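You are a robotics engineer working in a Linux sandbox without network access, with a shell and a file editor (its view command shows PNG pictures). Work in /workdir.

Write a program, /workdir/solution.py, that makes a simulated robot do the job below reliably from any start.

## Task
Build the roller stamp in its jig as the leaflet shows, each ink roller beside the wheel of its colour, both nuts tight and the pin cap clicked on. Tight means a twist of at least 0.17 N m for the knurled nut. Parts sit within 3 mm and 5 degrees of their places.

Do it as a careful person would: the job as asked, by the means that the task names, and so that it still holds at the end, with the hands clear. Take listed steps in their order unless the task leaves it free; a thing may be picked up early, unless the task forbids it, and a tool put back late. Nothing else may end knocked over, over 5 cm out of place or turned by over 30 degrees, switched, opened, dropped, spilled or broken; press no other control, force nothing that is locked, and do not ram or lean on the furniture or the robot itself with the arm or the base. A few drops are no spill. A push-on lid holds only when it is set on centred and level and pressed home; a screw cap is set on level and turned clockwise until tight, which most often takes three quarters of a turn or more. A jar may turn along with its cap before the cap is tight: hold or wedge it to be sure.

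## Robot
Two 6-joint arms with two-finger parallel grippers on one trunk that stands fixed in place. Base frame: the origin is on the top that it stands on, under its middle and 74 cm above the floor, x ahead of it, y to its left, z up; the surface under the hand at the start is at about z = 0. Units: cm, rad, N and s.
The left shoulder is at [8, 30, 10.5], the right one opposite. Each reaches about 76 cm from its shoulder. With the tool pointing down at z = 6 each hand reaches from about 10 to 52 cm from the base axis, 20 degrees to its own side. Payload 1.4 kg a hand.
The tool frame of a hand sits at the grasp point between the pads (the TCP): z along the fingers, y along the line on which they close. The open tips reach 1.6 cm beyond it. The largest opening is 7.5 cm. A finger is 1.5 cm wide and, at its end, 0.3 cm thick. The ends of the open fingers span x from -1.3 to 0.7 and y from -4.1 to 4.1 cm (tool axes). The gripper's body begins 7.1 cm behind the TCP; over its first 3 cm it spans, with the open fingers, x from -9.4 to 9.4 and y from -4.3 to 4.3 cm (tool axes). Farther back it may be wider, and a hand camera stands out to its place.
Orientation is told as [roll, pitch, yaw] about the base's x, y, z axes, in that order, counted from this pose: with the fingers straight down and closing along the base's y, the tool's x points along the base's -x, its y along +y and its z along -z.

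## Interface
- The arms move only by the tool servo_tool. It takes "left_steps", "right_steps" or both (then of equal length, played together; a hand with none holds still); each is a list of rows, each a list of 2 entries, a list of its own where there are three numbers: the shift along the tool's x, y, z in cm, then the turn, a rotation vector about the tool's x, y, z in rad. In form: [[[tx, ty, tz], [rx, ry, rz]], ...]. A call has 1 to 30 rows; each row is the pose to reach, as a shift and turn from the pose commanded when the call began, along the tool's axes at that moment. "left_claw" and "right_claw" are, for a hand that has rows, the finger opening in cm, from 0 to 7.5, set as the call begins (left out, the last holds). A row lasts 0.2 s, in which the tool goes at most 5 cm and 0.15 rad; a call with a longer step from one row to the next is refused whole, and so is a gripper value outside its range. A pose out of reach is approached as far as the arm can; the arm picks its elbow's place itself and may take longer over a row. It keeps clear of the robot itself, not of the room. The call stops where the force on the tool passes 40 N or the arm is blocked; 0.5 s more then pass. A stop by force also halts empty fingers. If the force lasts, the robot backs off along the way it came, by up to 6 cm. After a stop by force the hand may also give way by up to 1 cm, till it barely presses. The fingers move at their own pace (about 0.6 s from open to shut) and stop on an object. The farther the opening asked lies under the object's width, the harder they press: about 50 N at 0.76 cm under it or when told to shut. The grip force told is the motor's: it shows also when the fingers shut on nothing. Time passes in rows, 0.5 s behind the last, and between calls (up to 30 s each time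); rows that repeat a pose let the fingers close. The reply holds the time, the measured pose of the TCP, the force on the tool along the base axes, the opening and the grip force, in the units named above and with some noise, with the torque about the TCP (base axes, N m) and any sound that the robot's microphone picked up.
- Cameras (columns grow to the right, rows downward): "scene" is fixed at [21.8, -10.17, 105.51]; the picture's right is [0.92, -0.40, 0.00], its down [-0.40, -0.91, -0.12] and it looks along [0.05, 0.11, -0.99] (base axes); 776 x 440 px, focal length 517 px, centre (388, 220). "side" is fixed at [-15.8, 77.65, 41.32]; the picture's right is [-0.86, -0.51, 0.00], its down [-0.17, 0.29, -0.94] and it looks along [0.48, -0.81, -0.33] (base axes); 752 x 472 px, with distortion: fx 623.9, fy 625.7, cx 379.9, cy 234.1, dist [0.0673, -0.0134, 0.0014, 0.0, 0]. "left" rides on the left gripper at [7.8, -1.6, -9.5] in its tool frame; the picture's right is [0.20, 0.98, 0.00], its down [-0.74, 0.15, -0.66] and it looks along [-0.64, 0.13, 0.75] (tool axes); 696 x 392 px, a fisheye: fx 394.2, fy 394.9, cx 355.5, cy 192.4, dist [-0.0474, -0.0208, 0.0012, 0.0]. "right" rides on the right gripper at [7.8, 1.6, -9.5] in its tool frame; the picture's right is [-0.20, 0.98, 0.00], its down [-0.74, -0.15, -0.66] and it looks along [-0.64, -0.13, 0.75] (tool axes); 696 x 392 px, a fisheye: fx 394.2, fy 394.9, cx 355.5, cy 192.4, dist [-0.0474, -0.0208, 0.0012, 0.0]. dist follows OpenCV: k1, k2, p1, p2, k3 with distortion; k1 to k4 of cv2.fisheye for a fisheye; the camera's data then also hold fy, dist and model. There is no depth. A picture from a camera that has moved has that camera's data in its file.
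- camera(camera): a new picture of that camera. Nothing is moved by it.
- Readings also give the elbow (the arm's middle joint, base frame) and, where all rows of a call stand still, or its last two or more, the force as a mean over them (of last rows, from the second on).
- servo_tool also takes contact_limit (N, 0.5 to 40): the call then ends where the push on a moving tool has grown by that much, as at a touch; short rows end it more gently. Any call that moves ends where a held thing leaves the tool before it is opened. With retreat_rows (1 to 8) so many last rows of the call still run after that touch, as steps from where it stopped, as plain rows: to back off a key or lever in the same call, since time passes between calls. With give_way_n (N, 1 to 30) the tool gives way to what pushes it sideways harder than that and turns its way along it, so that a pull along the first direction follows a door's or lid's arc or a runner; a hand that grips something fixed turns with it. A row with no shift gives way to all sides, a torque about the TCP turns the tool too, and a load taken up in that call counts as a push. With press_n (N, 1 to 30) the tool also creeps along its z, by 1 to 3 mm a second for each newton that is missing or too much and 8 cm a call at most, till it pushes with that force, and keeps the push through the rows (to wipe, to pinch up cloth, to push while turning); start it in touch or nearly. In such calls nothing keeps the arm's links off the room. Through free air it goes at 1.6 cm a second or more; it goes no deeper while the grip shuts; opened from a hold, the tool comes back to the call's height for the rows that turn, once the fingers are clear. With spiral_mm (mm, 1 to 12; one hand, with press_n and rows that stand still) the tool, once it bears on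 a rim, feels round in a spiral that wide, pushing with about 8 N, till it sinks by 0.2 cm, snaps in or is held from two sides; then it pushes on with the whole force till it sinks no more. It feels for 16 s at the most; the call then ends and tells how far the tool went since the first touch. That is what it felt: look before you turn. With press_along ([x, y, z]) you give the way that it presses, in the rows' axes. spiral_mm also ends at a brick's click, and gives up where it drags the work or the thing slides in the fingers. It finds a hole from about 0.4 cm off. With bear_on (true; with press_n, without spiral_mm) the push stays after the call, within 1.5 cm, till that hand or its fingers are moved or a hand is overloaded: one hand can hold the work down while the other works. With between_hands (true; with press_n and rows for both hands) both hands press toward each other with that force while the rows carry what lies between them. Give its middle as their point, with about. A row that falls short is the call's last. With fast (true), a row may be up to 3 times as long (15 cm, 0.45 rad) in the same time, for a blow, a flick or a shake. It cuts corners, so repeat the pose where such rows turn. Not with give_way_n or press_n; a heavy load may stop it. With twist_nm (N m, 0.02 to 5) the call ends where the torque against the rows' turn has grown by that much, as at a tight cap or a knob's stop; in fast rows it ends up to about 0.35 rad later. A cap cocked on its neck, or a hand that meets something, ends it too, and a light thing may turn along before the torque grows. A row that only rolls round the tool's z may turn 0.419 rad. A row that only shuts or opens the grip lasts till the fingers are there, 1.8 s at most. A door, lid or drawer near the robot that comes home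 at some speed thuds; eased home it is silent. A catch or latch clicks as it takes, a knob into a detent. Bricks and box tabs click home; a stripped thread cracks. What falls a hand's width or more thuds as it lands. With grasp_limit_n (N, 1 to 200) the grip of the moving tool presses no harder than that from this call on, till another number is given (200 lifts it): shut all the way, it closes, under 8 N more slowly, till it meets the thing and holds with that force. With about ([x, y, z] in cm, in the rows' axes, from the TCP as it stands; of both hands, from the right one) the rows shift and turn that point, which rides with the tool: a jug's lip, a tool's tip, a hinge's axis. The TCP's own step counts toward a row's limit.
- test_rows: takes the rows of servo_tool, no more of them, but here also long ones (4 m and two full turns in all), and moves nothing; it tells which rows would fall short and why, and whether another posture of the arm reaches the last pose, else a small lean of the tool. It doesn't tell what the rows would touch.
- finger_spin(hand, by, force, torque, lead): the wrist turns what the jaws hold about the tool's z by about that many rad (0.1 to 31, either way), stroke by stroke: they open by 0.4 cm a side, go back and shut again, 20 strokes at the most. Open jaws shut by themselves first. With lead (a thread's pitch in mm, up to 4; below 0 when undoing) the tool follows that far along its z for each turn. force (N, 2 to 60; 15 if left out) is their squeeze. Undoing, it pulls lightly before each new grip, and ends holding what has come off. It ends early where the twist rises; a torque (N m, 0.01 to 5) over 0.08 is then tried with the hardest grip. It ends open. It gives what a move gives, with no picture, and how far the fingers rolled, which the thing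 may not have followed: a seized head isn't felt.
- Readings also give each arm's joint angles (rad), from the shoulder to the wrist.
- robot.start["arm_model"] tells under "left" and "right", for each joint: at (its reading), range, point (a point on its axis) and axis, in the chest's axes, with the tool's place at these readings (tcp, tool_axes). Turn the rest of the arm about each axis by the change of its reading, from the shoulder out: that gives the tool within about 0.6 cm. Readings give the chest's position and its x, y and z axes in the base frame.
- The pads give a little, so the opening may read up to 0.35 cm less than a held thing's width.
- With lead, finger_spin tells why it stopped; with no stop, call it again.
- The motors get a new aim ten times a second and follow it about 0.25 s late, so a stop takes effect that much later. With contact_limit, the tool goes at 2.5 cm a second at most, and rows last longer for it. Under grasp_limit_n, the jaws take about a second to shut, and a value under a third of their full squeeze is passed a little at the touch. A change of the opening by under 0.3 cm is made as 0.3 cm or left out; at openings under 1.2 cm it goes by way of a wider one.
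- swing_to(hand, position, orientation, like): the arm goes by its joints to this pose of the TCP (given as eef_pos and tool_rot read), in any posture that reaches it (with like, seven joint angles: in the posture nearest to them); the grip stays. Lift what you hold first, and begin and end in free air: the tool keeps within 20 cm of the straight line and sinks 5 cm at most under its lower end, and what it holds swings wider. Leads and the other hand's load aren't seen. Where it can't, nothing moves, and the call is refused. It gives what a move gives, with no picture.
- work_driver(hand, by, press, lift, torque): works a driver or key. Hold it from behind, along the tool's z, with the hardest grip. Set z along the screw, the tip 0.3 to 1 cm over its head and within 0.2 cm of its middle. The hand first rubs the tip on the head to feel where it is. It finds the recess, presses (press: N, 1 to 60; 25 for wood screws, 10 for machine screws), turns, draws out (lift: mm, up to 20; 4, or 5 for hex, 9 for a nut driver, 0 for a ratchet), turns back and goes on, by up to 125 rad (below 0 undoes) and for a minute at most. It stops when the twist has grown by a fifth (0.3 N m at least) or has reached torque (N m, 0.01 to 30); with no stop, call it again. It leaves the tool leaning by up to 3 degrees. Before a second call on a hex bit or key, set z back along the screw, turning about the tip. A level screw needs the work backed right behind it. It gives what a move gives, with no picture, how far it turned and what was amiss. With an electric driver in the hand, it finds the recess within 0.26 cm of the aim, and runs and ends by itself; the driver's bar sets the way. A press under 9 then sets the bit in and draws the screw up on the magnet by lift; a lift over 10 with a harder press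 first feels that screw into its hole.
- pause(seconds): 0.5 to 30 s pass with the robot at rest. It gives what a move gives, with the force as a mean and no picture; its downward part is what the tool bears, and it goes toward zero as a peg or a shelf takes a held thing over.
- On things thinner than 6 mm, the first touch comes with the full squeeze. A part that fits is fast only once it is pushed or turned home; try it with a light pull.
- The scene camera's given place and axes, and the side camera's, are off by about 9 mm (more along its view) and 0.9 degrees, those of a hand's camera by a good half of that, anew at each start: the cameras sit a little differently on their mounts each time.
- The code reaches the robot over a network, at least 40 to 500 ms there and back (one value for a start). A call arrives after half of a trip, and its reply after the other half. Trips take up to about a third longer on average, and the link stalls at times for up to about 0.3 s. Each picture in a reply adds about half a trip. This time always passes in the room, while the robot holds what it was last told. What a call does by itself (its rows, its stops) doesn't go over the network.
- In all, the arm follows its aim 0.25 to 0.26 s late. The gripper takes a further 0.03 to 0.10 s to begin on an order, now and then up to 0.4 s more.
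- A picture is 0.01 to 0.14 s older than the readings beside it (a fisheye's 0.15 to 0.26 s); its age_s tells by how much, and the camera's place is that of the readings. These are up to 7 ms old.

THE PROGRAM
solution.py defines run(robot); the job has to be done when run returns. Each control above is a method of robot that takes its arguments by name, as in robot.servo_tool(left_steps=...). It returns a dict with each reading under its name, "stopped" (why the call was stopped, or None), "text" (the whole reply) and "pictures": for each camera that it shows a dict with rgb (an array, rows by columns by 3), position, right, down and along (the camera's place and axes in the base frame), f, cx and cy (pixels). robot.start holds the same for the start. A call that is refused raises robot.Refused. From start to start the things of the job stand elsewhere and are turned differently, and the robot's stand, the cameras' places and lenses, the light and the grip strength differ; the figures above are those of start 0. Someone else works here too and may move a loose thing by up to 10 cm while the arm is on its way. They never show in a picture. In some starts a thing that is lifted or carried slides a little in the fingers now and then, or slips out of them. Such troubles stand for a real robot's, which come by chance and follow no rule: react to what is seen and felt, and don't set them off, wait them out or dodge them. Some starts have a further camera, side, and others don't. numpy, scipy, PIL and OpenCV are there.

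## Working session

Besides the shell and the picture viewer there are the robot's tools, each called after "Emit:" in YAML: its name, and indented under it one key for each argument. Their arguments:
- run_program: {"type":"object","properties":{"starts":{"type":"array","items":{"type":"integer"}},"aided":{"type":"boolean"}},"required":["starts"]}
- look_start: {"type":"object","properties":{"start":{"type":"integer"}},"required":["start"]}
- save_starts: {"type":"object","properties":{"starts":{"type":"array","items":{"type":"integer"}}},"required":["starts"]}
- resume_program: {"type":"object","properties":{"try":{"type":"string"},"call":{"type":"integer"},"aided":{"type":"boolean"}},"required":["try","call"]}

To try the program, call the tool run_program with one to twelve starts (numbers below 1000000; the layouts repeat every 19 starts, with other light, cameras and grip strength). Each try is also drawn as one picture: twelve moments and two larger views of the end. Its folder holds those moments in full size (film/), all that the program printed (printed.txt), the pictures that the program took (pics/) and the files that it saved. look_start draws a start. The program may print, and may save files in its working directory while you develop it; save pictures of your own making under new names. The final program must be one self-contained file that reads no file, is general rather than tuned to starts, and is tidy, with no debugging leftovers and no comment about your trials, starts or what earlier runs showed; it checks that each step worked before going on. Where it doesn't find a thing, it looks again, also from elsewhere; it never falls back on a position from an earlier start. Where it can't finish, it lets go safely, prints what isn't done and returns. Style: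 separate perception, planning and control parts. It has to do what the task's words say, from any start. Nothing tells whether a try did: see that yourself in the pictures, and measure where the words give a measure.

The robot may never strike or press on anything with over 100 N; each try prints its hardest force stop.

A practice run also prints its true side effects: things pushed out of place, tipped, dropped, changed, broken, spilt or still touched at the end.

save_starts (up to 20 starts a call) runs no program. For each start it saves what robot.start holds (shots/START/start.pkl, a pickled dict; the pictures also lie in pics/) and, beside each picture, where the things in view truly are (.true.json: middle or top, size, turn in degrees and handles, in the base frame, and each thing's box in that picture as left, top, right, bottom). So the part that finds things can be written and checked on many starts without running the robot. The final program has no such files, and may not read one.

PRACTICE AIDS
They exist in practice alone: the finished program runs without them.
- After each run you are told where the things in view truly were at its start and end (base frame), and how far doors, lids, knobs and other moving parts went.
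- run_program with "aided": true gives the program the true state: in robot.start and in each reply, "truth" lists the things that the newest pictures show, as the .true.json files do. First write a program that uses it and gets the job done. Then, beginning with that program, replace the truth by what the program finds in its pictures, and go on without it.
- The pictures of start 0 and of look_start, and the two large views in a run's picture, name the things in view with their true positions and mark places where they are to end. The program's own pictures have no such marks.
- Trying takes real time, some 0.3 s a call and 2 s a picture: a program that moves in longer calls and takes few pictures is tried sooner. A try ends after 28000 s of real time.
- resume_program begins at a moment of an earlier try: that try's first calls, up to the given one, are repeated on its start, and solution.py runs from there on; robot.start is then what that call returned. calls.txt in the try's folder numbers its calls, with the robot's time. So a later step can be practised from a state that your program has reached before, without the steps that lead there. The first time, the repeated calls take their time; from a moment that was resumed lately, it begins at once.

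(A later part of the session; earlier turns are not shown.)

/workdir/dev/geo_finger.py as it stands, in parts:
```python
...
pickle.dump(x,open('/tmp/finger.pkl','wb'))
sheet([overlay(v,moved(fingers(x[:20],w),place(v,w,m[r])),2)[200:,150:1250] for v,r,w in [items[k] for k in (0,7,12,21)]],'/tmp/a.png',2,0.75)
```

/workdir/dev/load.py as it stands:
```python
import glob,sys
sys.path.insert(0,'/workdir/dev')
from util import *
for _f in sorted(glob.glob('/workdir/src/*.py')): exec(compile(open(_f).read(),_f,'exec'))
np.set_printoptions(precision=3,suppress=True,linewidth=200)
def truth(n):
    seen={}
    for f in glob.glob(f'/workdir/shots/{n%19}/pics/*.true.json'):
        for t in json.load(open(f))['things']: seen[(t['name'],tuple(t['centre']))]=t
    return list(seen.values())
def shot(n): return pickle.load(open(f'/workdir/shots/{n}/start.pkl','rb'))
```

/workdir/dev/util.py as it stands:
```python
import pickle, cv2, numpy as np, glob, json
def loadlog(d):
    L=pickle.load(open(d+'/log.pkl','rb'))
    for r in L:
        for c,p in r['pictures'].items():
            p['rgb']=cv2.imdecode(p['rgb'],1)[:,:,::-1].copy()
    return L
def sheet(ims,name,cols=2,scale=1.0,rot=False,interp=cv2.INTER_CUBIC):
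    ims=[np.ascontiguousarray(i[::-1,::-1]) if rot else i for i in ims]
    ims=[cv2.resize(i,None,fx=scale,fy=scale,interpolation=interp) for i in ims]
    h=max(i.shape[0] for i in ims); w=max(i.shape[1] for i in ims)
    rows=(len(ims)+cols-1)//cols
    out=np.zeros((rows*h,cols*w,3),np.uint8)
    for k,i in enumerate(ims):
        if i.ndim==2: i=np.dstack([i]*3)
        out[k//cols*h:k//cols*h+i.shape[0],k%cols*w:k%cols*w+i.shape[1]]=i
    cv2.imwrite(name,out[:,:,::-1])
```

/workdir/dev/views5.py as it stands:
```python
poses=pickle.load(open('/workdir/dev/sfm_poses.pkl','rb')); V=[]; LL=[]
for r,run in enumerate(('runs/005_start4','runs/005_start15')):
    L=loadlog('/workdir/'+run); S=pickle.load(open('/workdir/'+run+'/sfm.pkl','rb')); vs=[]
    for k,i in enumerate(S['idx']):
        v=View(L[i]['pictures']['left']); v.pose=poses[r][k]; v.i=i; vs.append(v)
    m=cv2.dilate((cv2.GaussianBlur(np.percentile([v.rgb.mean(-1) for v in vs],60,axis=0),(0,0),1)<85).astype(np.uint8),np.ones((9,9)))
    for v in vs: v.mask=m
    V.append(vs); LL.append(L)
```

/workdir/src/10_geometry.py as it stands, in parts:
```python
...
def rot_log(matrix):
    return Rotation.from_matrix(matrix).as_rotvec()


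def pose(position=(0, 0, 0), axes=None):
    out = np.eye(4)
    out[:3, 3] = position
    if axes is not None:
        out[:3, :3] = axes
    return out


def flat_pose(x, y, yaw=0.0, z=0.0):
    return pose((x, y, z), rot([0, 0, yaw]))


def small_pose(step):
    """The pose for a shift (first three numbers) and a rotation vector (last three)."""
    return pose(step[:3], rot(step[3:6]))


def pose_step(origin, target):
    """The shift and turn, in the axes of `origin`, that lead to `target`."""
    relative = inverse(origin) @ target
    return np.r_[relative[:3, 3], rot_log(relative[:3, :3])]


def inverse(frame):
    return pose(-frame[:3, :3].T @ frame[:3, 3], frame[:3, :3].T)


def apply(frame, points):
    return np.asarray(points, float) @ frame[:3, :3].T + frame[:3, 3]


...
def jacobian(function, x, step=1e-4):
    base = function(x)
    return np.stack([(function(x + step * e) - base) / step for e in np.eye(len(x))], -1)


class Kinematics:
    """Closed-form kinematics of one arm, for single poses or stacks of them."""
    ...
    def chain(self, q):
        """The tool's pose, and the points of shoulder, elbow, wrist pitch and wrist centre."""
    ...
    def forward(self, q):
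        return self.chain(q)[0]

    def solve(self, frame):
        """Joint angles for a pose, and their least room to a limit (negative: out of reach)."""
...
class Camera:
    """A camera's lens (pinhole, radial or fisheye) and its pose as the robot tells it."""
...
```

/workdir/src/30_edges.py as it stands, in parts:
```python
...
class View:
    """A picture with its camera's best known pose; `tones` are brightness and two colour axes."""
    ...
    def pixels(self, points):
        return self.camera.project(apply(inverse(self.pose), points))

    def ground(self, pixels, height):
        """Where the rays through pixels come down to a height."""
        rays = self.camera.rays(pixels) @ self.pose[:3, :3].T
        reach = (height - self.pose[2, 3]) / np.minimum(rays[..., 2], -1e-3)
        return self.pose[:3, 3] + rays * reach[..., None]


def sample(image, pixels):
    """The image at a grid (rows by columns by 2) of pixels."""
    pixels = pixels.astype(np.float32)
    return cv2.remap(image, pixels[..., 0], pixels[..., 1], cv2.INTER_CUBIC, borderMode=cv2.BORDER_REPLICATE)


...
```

```bash
cd /workdir && cat > dev/fitk2.py <<'E'
exec(open('/workdir/dev/load.py').read()); exec(open('/workdir/dev/views5.py').read())
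from scipy.optimize import least_squares
M=pose([7.8,-1.6,-9.5],rot([-0.5993,-0.4881,1.3057]))
def grav(K,q):
    F,P=K.chain(q); o=lambda p:np.hypot(*(p-K.base)[:2])*np.sign((p-K.base)[:2]@[np.cos(K.hand*q[0]),np.sin(K.hand*q[0])])
    def U(q):
        F,P=K.chain(q); return 0.0981*(1.4*(P[0]+P[1])[2]/2+1.0*(P[1]+P[2])[2]/2+0.45*(P[2]+P[3])[2]/2+0.35*P[3][2]+0.75*apply(F,[-3.8,0,-9])[2])
    return -jacobian(U,q)
for vs,L in zip(V,LL):
    K=Kinematics(L[0],'left'); Q=np.array([K.solve(v.camera.told@inverse(M))[0] for v in vs]); E=np.array([L[v.i-1]['qc'] for v in vs])-Q; G=np.array([grav(K,q) for q in Q])
    print('G',G.mean(0),G.std(0))
    def res(x,mode):
        out=[]
        for k,q in enumerate(Q):
            dq=x[:6].copy()
            if mode>=1: dq+=x[15:21]*np.sign(E[k])
            if mode>=2: dq+=x[21:27]*G[k]
            if mode>=3: dq+=x[27:33]*(q-Q.mean(0))
            T=inverse(flat_pose(34+x[12],3+x[13],x[14]))@K.forward(q+dq)@small_pose(x[6:12])@M
            out.append(pose_step(T@pose([0,0,12.4]),vs[k].pose@pose([0,0,12.4]))*[1,1,1,15,15,15])
        return np.r_[np.ravel(out),x[:6]*2,x[6:9]*0.08,x[9:12]*8,x[12:15]*[1,1,30],x[15:]*2]
    for mode in range(4):
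        f=least_squares(res,np.zeros(33),args=(mode,)); x=f.x; r=f.fun[:6*len(Q)].reshape(-1,6)
        print('mode',mode,'rms',r.std(0)*[1,1,1,3.82,3.82,3.82]); print(' off',x[:6],'mount',x[6:12],'jig',x[12:15]); print(' ',1000*x[15:].reshape(-1,6)[:mode])
E
python3 dev/fitk2.py
```

```text
G [-0.     4.446  5.222  0.265 -0.033  0.002] [0.    1.915 0.121 0.149 0.124 0.01 ]
mode 0 rms [0.089 0.131 0.096 0.257 0.277 0.216]
 off [ 0.002 -0.011  0.037 -0.023  0.013  0.027] mount [-0.755 -0.384  0.157  0.003 -0.009 -0.001] jig [ 0.072  0.111 -0.006]
  []
mode 1 rms [0.092 0.116 0.082 0.246 0.236 0.179]
 off [ 0.002 -0.008  0.036 -0.025  0.013  0.027] mount [-0.731 -0.377  0.122  0.003 -0.009 -0.002] jig [ 0.123  0.071 -0.006]
  [[-2.68  -1.007  0.052 -0.605 -0.008 -3.377]]
mode 2 rms [0.088 0.113 0.073 0.227 0.229 0.199]
 off [ 0.002 -0.015  0.038 -0.032  0.013  0.027] mount [-0.731 -0.385 -0.013  0.004 -0.009 -0.002] jig [ 0.062  0.118 -0.006]
  [[ -2.555  -1.422   0.02   -0.133  -1.156  -3.187]
 [ -0.      0.88    1.15    4.622 -18.88   34.552]]
mode 3 rms [0.078 0.111 0.064 0.234 0.18  0.219]
 off [ 0.002 -0.006  0.006 -0.041  0.013  0.026] mount [-0.673 -0.397 -0.172  0.004 -0.008 -0.001] jig [ 0.04   0.14  -0.006]
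  [[-2.471 -1.296 -0.056 -1.46  -1.458 -2.248]
 [ 0.    -1.378  8.537 13.813 11.326 -3.976]
 [-4.066 13.084 -8.096 35.344 18.236 -2.537]]
G [-0.     4.462  5.221  0.262 -0.033  0.002] [0.    1.911 0.122 0.149 0.124 0.009]
mode 0 rms [0.083 0.128 0.09  0.214 0.228 0.227]
 off [ 0.003 -0.013  0.036 -0.011  0.019  0.021] mount [ 0.033  0.009 -0.803 -0.004 -0.02  -0.001] jig [-0.097  0.131 -0.001]
  []
mode 1 rms [0.085 0.11  0.076 0.197 0.175 0.145]
 off [ 0.003 -0.009  0.034 -0.012  0.019  0.022] mount [ 0.064  0.019 -0.817 -0.004 -0.019 -0.001] jig [-0.043  0.089 -0.001]
  [[-3.228 -1.003 -0.012 -0.921 -0.679 -3.638]]
mode 2 rms [0.081 0.109 0.07  0.184 0.171 0.152]
 off [ 0.003 -0.013  0.054 -0.017  0.018  0.022] mount [ 0.064  0.015 -0.893 -0.004 -0.019 -0.001] jig [-0.075  0.116 -0.001]
  [[ -3.132  -1.274  -0.093  -0.692  -1.609  -3.5  ]
 [ -0.      0.462  -2.919   7.269 -13.837  23.249]]
mode 3 rms [0.072 0.106 0.061 0.187 0.158 0.168]
 off [ 0.002 -0.001  0.023 -0.027  0.019  0.021] mount [ 0.119  0.003 -1.054 -0.004 -0.018 -0.001] jig [-0.09   0.13  -0.001]
  [[-2.805 -1.196 -0.136 -1.777 -1.798 -3.01 ]
 [ 0.    -2.245  4.149 16.456  9.726 -4.6  ]
 [-5.77  16.644 -8.012 31.107 13.676 -1.827]]
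```

```bash
cd /workdir && df -h . | tail -1; cat > /tmp/t.py <<'E'
exec(open('/workdir/dev/load.py').read())
def tool(st,side): return pose(st[side+'_eef_pos'],Rotation.from_euler('xyz',st[side+'_tool_rot']).as_matrix()@TOOL_DOWN)
def nominal(st,side): return inverse(tool(st,side))@Camera(st['pictures'][side]).told
for s in ('left','right'):
    A=np.array([np.r_[(m:=nominal(shot(n),s))[:3,3],rot_log(m[:3,:3])] for n in range(19)]); print(A.mean(0).round(4),1000*A.std(0))
st=shot(3); print({k:v for k,v in st['pictures']['left'].items() if k!='rgb'}, st['left_eef_pos'], st['left_tool_rot'])
L=pickle.load(open('runs/005_start4/log.pkl','rb')); K=Kinematics(L[0],'left')
A=[];B=[]
for a,b in zip(L,L[1:]):
    if b['tag']=='pic':
        p=b['pictures']['left']; p['rgb']=np.zeros((3,3,3)); m=inverse(tool(a,'left'))@Camera(p).told; A.append(np.r_[m[:3,3],rot_log(m[:3,:3])]); B.append(K.solve(tool(a,'left'))[0]-np.array(a['left_joint angles'])[K.JOINTS])
print(np.mean(A,0).round(4),1000*np.std(A,0)); print(1000*np.mean(B,0),1000*np.std(B,0))
print(open('runs/006_start15/calls.txt').read()[:1500])
E
python3 /tmp/t.py
```

```text
/dev/vda        252G  1.7G   80G   2% /
[ 7.775 -1.608 -9.486 -0.599 -0.488  1.304] [27.285 23.555 13.503  1.015  0.976  1.29 ]
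[ 7.777  1.62  -9.518 -0.515 -0.632  1.69 ] [ 82.677 110.739  16.702   1.14    0.63    0.933]
{'position': array([32.13, 27.74, 20.97]), 'right': array([-0.212,  0.977, -0.02 ]), 'down': array([0.737, 0.173, 0.654]), 'along': array([ 0.643,  0.124, -0.756]), 'f': 394.2, 'cx': 355.5, 'cy': 192.4, 'fy': 394.9, 'dist': array([-0.047, -0.021,  0.001,  0.   ]), 'model': 'fisheye', 'age_s': 0.193} [39.92, 29.18, 11.45] [-0.021, -0.002, 0.007]
[ 7.804 -1.609 -9.493 -0.599 -0.488  1.306] [28.998 32.033 22.115  1.232  1.857  2.738]
[-0.117  0.126 -0.418  0.413  0.043 -0.094] [0.966 0.955 1.139 0.898 0.914 1.129]
1 1.2 s swing_to
2 2.6 s swing_to
3 7.0 s servo_tool
4 7.3 s camera
5 9.4 s servo_tool
6 9.7 s camera
7 11.8 s servo_tool
8 12.1 s camera
9 14.3 s servo_tool
10 14.6 s camera
11 16.5 s servo_tool
12 16.8 s camera
13 18.9 s servo_tool
14 19.2 s camera
15 23.3 s servo_tool
16 23.6 s camera
17 25.8 s servo_tool
18 26.0 s camera
19 28.4 s servo_tool
20 28.6 s camera
21 30.6 s servo_tool
22 30.9 s camera
23 33.0 s servo_tool
24 33.3 s camera
25 35.4 s servo_tool
26 35.7 s camera
27 40.5 s servo_tool
28 40.7 s camera
29 44.3 s servo_tool
30 44.5 s camera
31 47.7 s servo_tool
32 48.0 s camera
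33 54.3 s servo_tool
34 54.6 s camera
35 56.9 s servo_tool
36 57.2 s camera
37 61.3 s servo_tool
38 61.6 s camera
39 68.2 s servo_tool
40 68.5 s camera
41 73.2 s servo_tool
42 73.5 s camera
43 80.0 s servo_tool
44 80.3 s camera
45 82.8 s servo_tool
46 83.1 s camera
47 86.2 s servo_tool
48 86.5 s camera
49 89.7 s servo_tool
50 89.9 s camera
51 92.9 s servo_tool
52 93.2 s camera
53 96.1 s servo_tool
54 96.4 s camera
55 99.1 s servo_tool
56 99.4 s camera
57 102.3 s servo_tool
58 102.6 s camera
59 105.6 s servo_tool
60 105.8 s camera
61 109.0 s servo_tool
62 109.3 s camera
63 112.2 s servo_tool
64 112.5 s camera
65 115.4 s servo_tool
66 115.7 s camera
67 121.5 s servo_tool
68 121.7 s camera
69 124.9 s servo_tool
70 125.2 s camera
71 128.3 s servo_tool
72 128.6 s camera
```

```bash
cd /workdir && cat > /tmp/t.py <<'E'
exec(open('/workdir/dev/load.py').read())
ims=[]
for n in (0,3,7,8,12,13,17,18):
    v=View(shot(n)['pictures']['scene']); c=[t['centre'] for t in truth(n) if t['name']=='side plate'][0]
    x,y=np.meshgrid(np.arange(c[0]+20,c[0]-46,-0.16),np.arange(c[1]+32,c[1]-38,-0.16),indexing='ij')
    im=np.clip(sample(v.rgb,v.pixels(np.stack([x,y,0*x+1],-1))),0,255).astype(np.uint8); cv2.putText(im,str(n),(5,20),0,0.7,(255,0,0),2); ims.append(im)
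sheet(ims,'/tmp/a.png',4)
E
python3 /tmp/t.py
```

```text
(no output)
```

View /tmp/a.png

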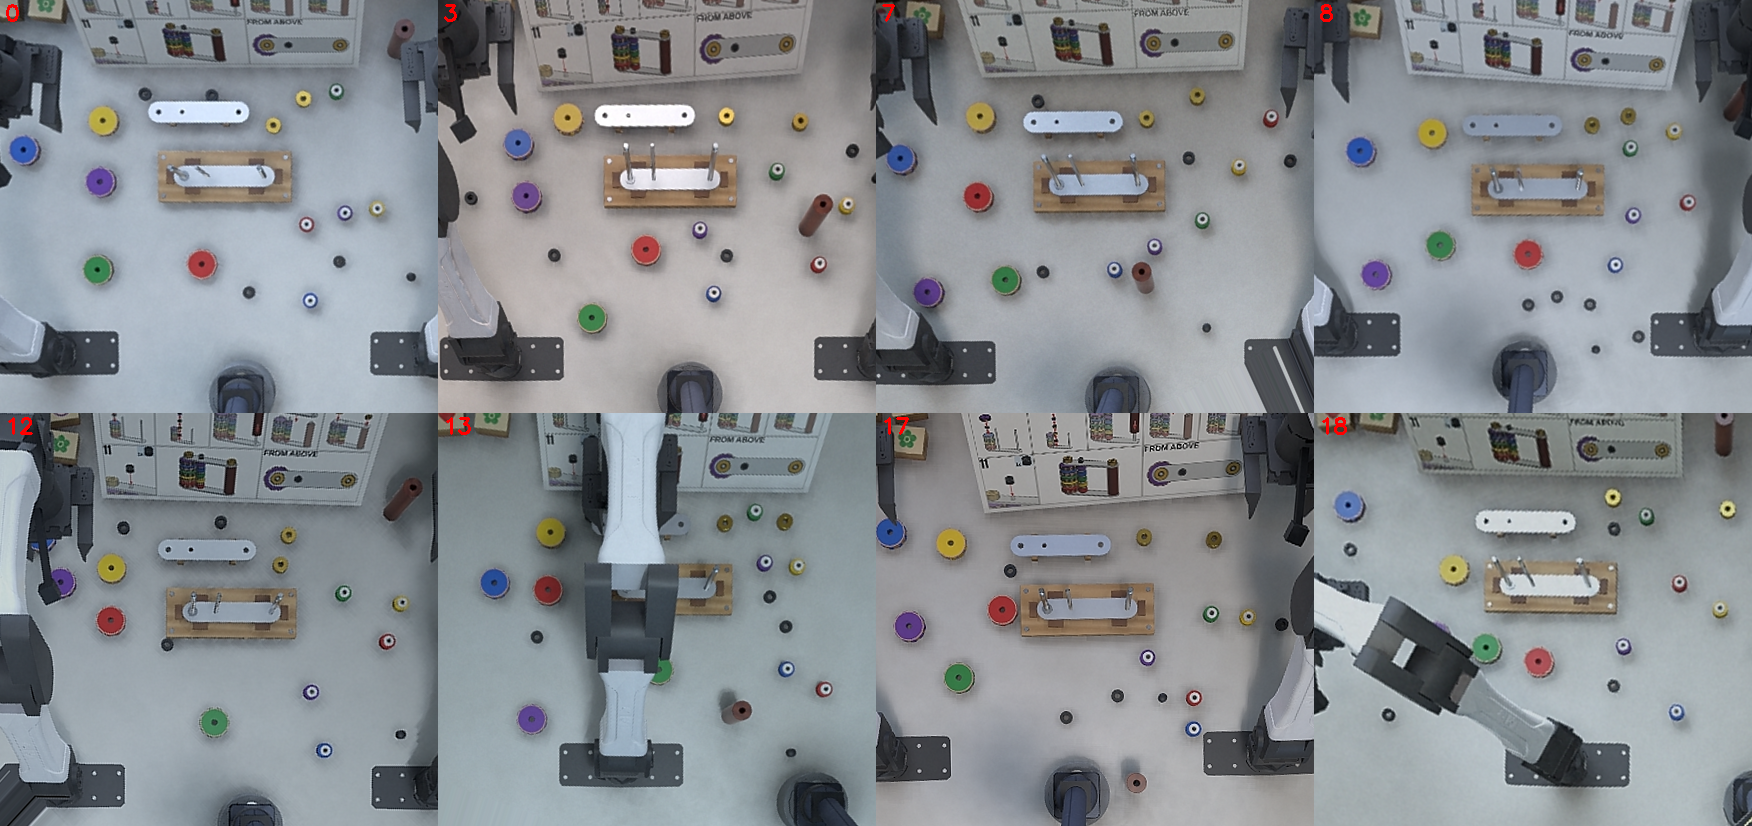

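```bash
cd /workdir && cat > /tmp/t.py <<'E'
exec(open('/workdir/dev/load.py').read())
st=shot(0); a=View(st['pictures']['scene']); b=View(st['pictures']['side'])
print(a.ground(np.array([[562,243.],[464,47]]),0))
for z in (20,22,24,26,28): print(z,a.ground(np.array([[689,209.]]),z))
print(b.ground(np.array([[140,312.]]),0))
for z in (20,22,24,26,28): print(z,b.ground(np.array([[78,128.]]),z))
# tones
from collections import defaultdict
T=defaultdict(list)
for n in range(19):
    st=shot(n)
    for cam in st['pictures']:
        v=View(st['pictures'][cam])
        for t in json.load(open(glob.glob(f'shots/{n}/pics/*{cam}.true.json')[0]))['things']:
            if 'box' not in t: print(t); break
            l,tp,r,bt=[int(k) for k in t['box']]; c=v.tones[max(tp,0):bt+1,max(l,0):r+1].reshape(-1,3)
            if len(c)<30: continue
            m=np.linalg.norm(c[:,1:],axis=1) if 'spacer' not in t['name'] else -c[:,0]
            T[(t['name'],'hand' if cam in('left','right') else cam)].append(np.median(c[m>np.percentile(m,70)],0))
for k in sorted(T):
    if k[1]!='side':
        A=np.array(T[k]); ang=np.degrees(np.arctan2(A[:,2],A[:,1])); print(k,len(A),np.median(A,0).round(2),np.percentile(A[:,0],[10,90]).round(2),np.percentile(np.hypot(A[:,1],A[:,2]),[10,90]).round(2),np.percentile(ang,[10,90]).round(0))
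E
python3 /tmp/t.py
```

```text
[[ 57.687 -16.969   0.   ]
 [ 56.857  29.365   0.   ]]
20 [[ 72.835 -19.052  20.   ]]
22 [[ 71.642 -18.844  22.   ]]
24 [[ 70.448 -18.636  24.   ]]
26 [[ 69.254 -18.428  26.   ]]
28 [[ 68.061 -18.221  28.   ]]
[[56.307 23.756  0.   ]]
20 [[95.22   2.318 20.   ]]
22 [[84.806  9.385 22.   ]]
24 [[74.391 16.452 24.   ]]
26 [[63.976 23.519 26.   ]]
28 [[53.562 30.585 28.   ]]
{'name': 'red picture wheel', 'centre': [20.2, 6.6, 0.6], 'size': [4.9, 4.9, 1.2], 'yaw': -93.0, 'tilt': 0, 'foot_top_z': [0.0, 1.2]}
{'name': 'red picture wheel', 'centre': [20.2, 6.6, 0.6], 'size': [4.9, 4.9, 1.2], 'yaw': -93.0, 'tilt': 0, 'foot_top_z': [0.0, 1.2]}
{'name': 'red picture wheel', 'centre': [20.2, 6.6, 0.6], 'size': [4.9, 4.9, 1.2], 'yaw': -93.0, 'tilt': 0, 'foot_top_z': [0.0, 1.2]}
{'name': 'red picture wheel', 'centre': [21.0, 5.0, 0.6], 'size': [4.9, 4.9, 1.2], 'yaw': -35.0, 'tilt': 0, 'foot_top_z': [0.0, 1.2]}
{'name': 'red picture wheel', 'centre': [21.0, 5.0, 0.6], 'size': [4.9, 4.9, 1.2], 'yaw': -35.0, 'tilt': 0, 'foot_top_z': [0.0, 1.2]}
{'name': 'red picture wheel', 'centre': [24.4, 12.1, 0.6], 'size': [4.9, 4.9, 1.2], 'yaw': 25.0, 'tilt': 0, 'foot_top_z': [0.0, 1.2]}
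{'name': 'red ink roller', 'centre': [27.0, -14.6, 1.0], 'size': [2.4, 2.4, 1.9], 'yaw': 20.0, 'tilt': 0, 'foot_top_z': [0.0, 1.9]}
{'name': 'red picture wheel', 'centre': [23.1, 6.8, 0.6], 'size': [4.9, 4.9, 1.2], 'yaw': -33.0, 'tilt': 0, 'foot_top_z': [0.0, 1.2]}
{'name': 'red picture wheel', 'centre': [23.1, 6.8, 0.6], 'size': [4.9, 4.9, 1.2], 'yaw': -33.0, 'tilt': 0, 'foot_top_z': [0.0, 1.2]}
{'name': 'yellow ink roller', 'centre': [29.9, -24.9, 1.0], 'size': [2.4, 2.4, 1.9], 'yaw': 25.0, 'tilt': 0, 'foot_top_z': [0.0, 1.9]}
{'name': 'red picture wheel', 'centre': [34.0, 18.1, 0.6], 'size': [4.9, 4.9, 1.2], 'yaw': -94.0, 'tilt': 0, 'foot_top_z': [0.0, 1.2]}
{'name': 'red ink roller', 'centre': [29.8, -23.2, 1.0], 'size': [2.4, 2.4, 1.9], 'yaw': -55.0, 'tilt': 0, 'foot_top_z': [0.0, 1.9]}
{'name': 'red ink roller', 'centre': [29.8, -23.2, 1.0], 'size': [2.4, 2.4, 1.9], 'yaw': -55.0, 'tilt': 0, 'foot_top_z': [0.0, 1.9]}
{'name': 'red picture wheel', 'centre': [33.5, 20.7, 0.6], 'size': [4.9, 4.9, 1.2], 'yaw': -79.0, 'tilt': 0, 'foot_top_z': [0.0, 1.2]}
{'name': 'red ink roller', 'centre': [13.8, -13.1, 1.0], 'size': [2.4, 2.4, 1.9], 'yaw': -134.0, 'tilt': 0, 'foot_top_z': [0.0, 1.9]}
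{'name': 'yellow picture wheel', 'centre': [43.3, 20.2, 0.6], 'size': [4.9, 4.9, 1.2], 'yaw': 44.0, 'tilt': 0, 'foot_top_z': [0.0, 1.2]}
{'name': 'red picture wheel', 'centre': [30.4, 21.2, 0.6], 'size': [4.9, 4.9, 1.2], 'yaw': -125.0, 'tilt': 0, 'foot_top_z': [0.0, 1.2]}
{'name': 'red ink roller', 'centre': [29.7, -16.3, 1.0], 'size': [2.4, 2.4, 1.9], 'yaw': -37.0, 'tilt': 0, 'foot_top_z': [0.0, 1.9]}
{'name': 'red picture wheel', 'centre': [30.4, 21.2, 0.6], 'size': [4.9, 4.9, 1.2], 'yaw': -125.0, 'tilt': 0, 'foot_top_z': [0.0, 1.2]}
{'name': 'red picture wheel', 'centre': [32.5, 22.4, 0.6], 'size': [4.9, 4.9, 1.2], 'yaw': -82.0, 'tilt': 0, 'foot_top_z': [0.0, 1.2]}
{'name': 'red ink roller', 'centre': [44.5, -24.5, 1.0], 'size': [2.4, 2.4, 1.9], 'yaw': -162.0, 'tilt': 0, 'foot_top_z': [0.0, 1.9]}
{'name': 'spacer ring', 'centre': [38.0, -27.6, 0.4], 'size': [2.2, 1.9, 0.7], 'yaw': -147.0, 'tilt': 0, 'foot_top_z': [0.0, 0.7]}
{'name': 'red picture wheel', 'centre': [18.7, -0.4, 0.6], 'size': [4.9, 4.9, 1.2], 'yaw': -58.0, 'tilt': 0, 'foot_top_z': [0.0, 1.2]}
{'name': 'red picture wheel', 'centre': [18.7, -0.4, 0.6], 'size': [4.9, 4.9, 1.2], 'yaw': -58.0, 'tilt': 0, 'foot_top_z': [0.0, 1.2]}
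{'name': 'yellow picture wheel', 'centre': [37.9, 14.8, 0.6], 'size': [4.9, 4.9, 1.2], 'yaw': -86.0, 'tilt': 0, 'foot_top_z': [0.0, 1.2]}
{'name': 'red picture wheel', 'centre': [31.7, 20.8, 0.6], 'size': [4.9, 4.9, 1.2], 'yaw': -83.0, 'tilt': 0, 'foot_top_z': [0.0, 1.2]}
{'name': 'red ink roller', 'centre': [16.7, -17.3, 1.0], 'size': [2.4, 2.4, 1.9], 'yaw': 169.0, 'tilt': 0, 'foot_top_z': [0.0, 1.9]}
{'name': 'wooden grip', 'centre': [39.7, -25.3, 4.8], 'size': [3.0, 3.0, 9.6], 'yaw': -1.0, 'tilt': 0, 'foot_top_z': [0.0, 9.6]}
{'name': 'blue picture wheel', 'centre': [45.5, 36.0, 0.6], 'size': [4.9, 4.9, 1.2], 'yaw': -17.0, 'tilt': 0, 'foot_top_z': [0.0, 1.2]}
{'name': 'red picture wheel', 'centre': [34.8, 24.9, 0.6], 'size': [4.9, 4.9, 1.2], 'yaw': 100.0, 'tilt': 0, 'foot_top_z': [0.0, 1.2]}
{'name': 'red ink roller', 'centre': [32.2, -22.3, 1.0], 'size': [2.4, 2.4, 1.9], 'yaw': -25.0, 'tilt': 0, 'foot_top_z': [0.0, 1.9]}
{'name': 'red ink roller', 'centre': [32.2, -22.3, 1.0], 'size': [2.4, 2.4, 1.9], 'yaw': -25.0, 'tilt': 0, 'foot_top_z': [0.0, 1.9]}
{'name': 'yellow picture wheel', 'centre': [46.4, 40.8, 0.6], 'size': [4.9, 4.9, 1.2], 'yaw': 93.0, 'tilt': 0, 'foot_top_z': [0.0, 1.2]}
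{'name': 'red picture wheel', 'centre': [40.8, 30.1, 0.6], 'size': [4.9, 4.9, 1.2], 'yaw': -101.0, 'tilt': 0, 'foot_top_z': [0.0, 1.2]}
{'name': 'spacer ring', 'centre': [16.3, 13.9, 0.4], 'size': [2.2, 1.9, 0.7], 'yaw': -170.0, 'tilt': 0, 'foot_top_z': [0.0, 0.7]}
{'name': 'red picture wheel', 'centre': [32.6, 22.5, 0.6], 'size': [4.9, 4.9, 1.2], 'yaw': 65.0, 'tilt': 0, 'foot_top_z': [0.0, 1.2]}
{'name': 'red ink roller', 'centre': [29.5, -22.2, 1.0], 'size': [2.4, 2.4, 1.9], 'yaw': -48.0, 'tilt': 0, 'foot_top_z': [0.0, 1.9]}
{'name': 'yellow picture wheel', 'centre': [41.1, 22.4, 0.6], 'size': [4.9, 4.9, 1.2], 'yaw': -114.0, 'tilt': 0, 'foot_top_z': [0.0, 1.2]}
{'name': 'spacer ring', 'centre': [45.8, 35.0, 0.4], 'size': [2.2, 1.9, 0.7], 'yaw': 179.0, 'tilt': 0, 'foot_top_z': [0.0, 0.7]}
{'name': 'red picture wheel', 'centre': [33.8, 41.8, 0.6], 'size': [4.9, 4.9, 1.2], 'yaw': -97.0, 'tilt': 0, 'foot_top_z': [0.0, 1.2]}
{'name': 'red ink roller', 'centre': [18.1, -2.3, 1.0], 'size': [2.4, 2.4, 1.9], 'yaw': -145.0, 'tilt': 0, 'foot_top_z': [0.0, 1.9]}
{'name': 'blue ink roller', 'centre': [21.3, 3.8, 1.0], 'size': [2.4, 2.4, 1.9], 'yaw': 21.0, 'tilt': 0, 'foot_top_z': [0.0, 1.9]}
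{'name': 'red picture wheel', 'centre': [32.0, 12.6, 0.6], 'size': [4.9, 4.9, 1.2], 'yaw': 53.0, 'tilt': 0, 'foot_top_z': [0.0, 1.2]}
{'name': 'red ink roller', 'centre': [24.6, -8.3, 1.0], 'size': [2.4, 2.4, 1.9], 'yaw': 111.0, 'tilt': 0, 'foot_top_z': [0.0, 1.9]}
{'name': 'green ink roller', 'centre': [43.2, -10.9, 1.0], 'size': [2.4, 2.4, 1.9], 'yaw': -13.0, 'tilt': 0, 'foot_top_z': [0.0, 1.9]}
{'name': 'red picture wheel', 'centre': [23.0, 14.5, 0.6], 'size': [4.9, 4.9, 1.2], 'yaw': -114.0, 'tilt': 0, 'foot_top_z': [0.0, 1.2]}
{'name': 'red ink roller', 'centre': [27.7, -23.9, 1.0], 'size': [2.4, 2.4, 1.9], 'yaw': -59.0, 'tilt': 0, 'foot_top_z': [0.0, 1.9]}
{'name': 'yellow picture wheel', 'centre': [38.0, 21.1, 0.6], 'size': [4.9, 4.9, 1.2], 'yaw': -112.0, 'tilt': 0, 'foot_top_z': [0.0, 1.2]}
{'name': 'red picture wheel', 'centre': [21.5, 17.3, 0.6], 'size': [4.9, 4.9, 1.2], 'yaw': -12.0, 'tilt': 0, 'foot_top_z': [0.0, 1.2]}
{'name': 'red picture wheel', 'centre': [21.5, 17.3, 0.6], 'size': [4.9, 4.9, 1.2], 'yaw': -12.0, 'tilt': 0, 'foot_top_z': [0.0, 1.2]}
{'name': 'red picture wheel', 'centre': [29.1, 11.4, 0.6], 'size': [4.9, 4.9, 1.2], 'yaw': 146.0, 'tilt': 0, 'foot_top_z': [0.0, 1.2]}
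{'name': 'red ink roller', 'centre': [14.8, -18.6, 1.0], 'size': [2.4, 2.4, 1.9], 'yaw': -57.0, 'tilt': 0, 'foot_top_z': [0.0, 1.9]}
{'name': 'red ink roller', 'centre': [14.8, -18.6, 1.0], 'size': [2.4, 2.4, 1.9], 'yaw': -57.0, 'tilt': 0, 'foot_top_z': [0.0, 1.9]}
{'name': 'purple picture wheel', 'centre': [25.9, 51.3, 0.6], 'size': [4.9, 4.9, 1.2], 'yaw': -115.0, 'tilt': 0, 'foot_top_z': [0.0, 1.2]}
{'name': 'red picture wheel', 'centre': [22.1, 34.7, 0.6], 'size': [4.9, 4.9, 1.2], 'yaw': -126.0, 'tilt': 0, 'foot_top_z': [0.0, 1.2]}
{'name': 'yellow ink roller', 'centre': [30.7, 6.0, 1.0], 'size': [2.4, 2.4, 1.9], 'yaw': -82.0, 'tilt': 0, 'foot_top_z': [0.0, 1.9]}
{'name': 'purple picture wheel', 'centre': [25.9, 51.3, 0.6], 'size': [4.9, 4.9, 1.2], 'yaw': -115.0, 'tilt': 0, 'foot_top_z': [0.0, 1.2]}
('blue ink roller', 'scene') 16 [-0.66 -0.17 -0.38] [-0.83 -0.46] [0.3 0.6] [-121. -110.]
('blue picture wheel', 'scene') 16 [-0.51 -0.39 -0.53] [-0.63 -0.27] [0.47 0.78] [-130. -118.]
('green ink roller', 'scene') 17 [-0.74 -0.35  0.29] [-1.03 -0.67] [0.32 0.57] [138. 146.]
('green picture wheel', 'scene') 17 [-0.55 -0.65  0.47] [-0.65 -0.35] [0.66 0.86] [143. 145.]
('purple ink roller', 'scene') 15 [-0.62  0.19 -0.42] [-0.92 -0.52] [0.3  0.64] [-74. -61.]
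('purple picture wheel', 'scene') 15 [-0.44  0.36 -0.69] [-0.54 -0.27] [0.7 0.8] [-63. -61.]
('red ink roller', 'hand') 2 [-0.61  0.22  0.09] [-0.76 -0.46] [0.26 0.28] [-4. 45.]
('red ink roller', 'scene') 19 [-0.7   0.64 -0.02] [-0.98 -0.55] [0.37 0.79] [-4.  1.]
('red picture wheel', 'hand') 14 [-0.53  0.03  0.01] [-0.82 -0.18] [0.04 1.02] [-114.   54.]
('red picture wheel', 'scene') 19 [-0.6   0.98 -0.01] [-0.74 -0.36] [0.88 1.03] [-2. -0.]
('side plate', 'scene') 15 [ 0.09 -0.02 -0.03] [-0.08  0.39] [0.03 0.14] [-124.   44.]
('spacer ring', 'hand') 1 [-1.64 -0.04 -0.06] [-1.64 -1.64] [0.08 0.08] [-125. -125.]
('spacer ring', 'scene') 65 [-1.06 -0.03 -0.06] [-1.38 -0.79] [0.05 0.1 ] [-125.  -76.]
('wooden grip', 'scene') 15 [-0.83  0.32  0.06] [-1.16 -0.45] [0.22 0.43] [ 3. 13.]
('yellow ink roller', 'scene') 17 [-0.33  0.11  0.48] [-0.51 -0.2 ] [0.4  0.65] [75. 79.]
('yellow picture wheel', 'hand') 2 [-0.25  0.11  0.55] [-0.29 -0.21] [0.5  0.63] [78. 79.]
('yellow picture wheel', 'scene') 18 [-0.23  0.14  0.87] [-0.39 -0.01] [0.65 1.09] [80. 83.]
```

```bash
cd /workdir && cat > /tmp/t.py <<'E'
exec(open('/workdir/dev/load.py').read())
ims=[]
for n,cam,c in ((0,'scene',(57.3,6.2,0.018)),(12,'scene',(52,4,-0.03)),(3,'scene',(49,5,0.06)),(15,'scene',(51,4,0.))):
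    v=View(shot(n)['pictures'][cam]); s,y=np.meshgrid(np.arange(33,-5,-0.08),np.arange(27,-27,-0.08),indexing='ij'); l=np.radians(26)
    im=np.clip(sample(v.rgb,v.pixels(apply(flat_pose(*c),np.stack([s*np.sin(l),y,s*np.cos(l)],-1)))),0,255).astype(np.uint8)
    for t in range(0,33,5): u=int((33-t)/0.08); cv2.line(im,(0,u),(30,u),(255,0,0),1); cv2.putText(im,str(t),(0,u-2),0,0.4,(255,0,0))
    for t in range(-25,26,5): u=int((27-t)/0.08); cv2.line(im,(u,440),(u,480),(255,0,0),1); cv2.putText(im,str(t),(u+2,465),0,0.4,(255,0,0))
    ims.append(im)
sheet(ims,'/tmp/a.png',2)
E
python3 /tmp/t.py
```

```text
(no output)
```

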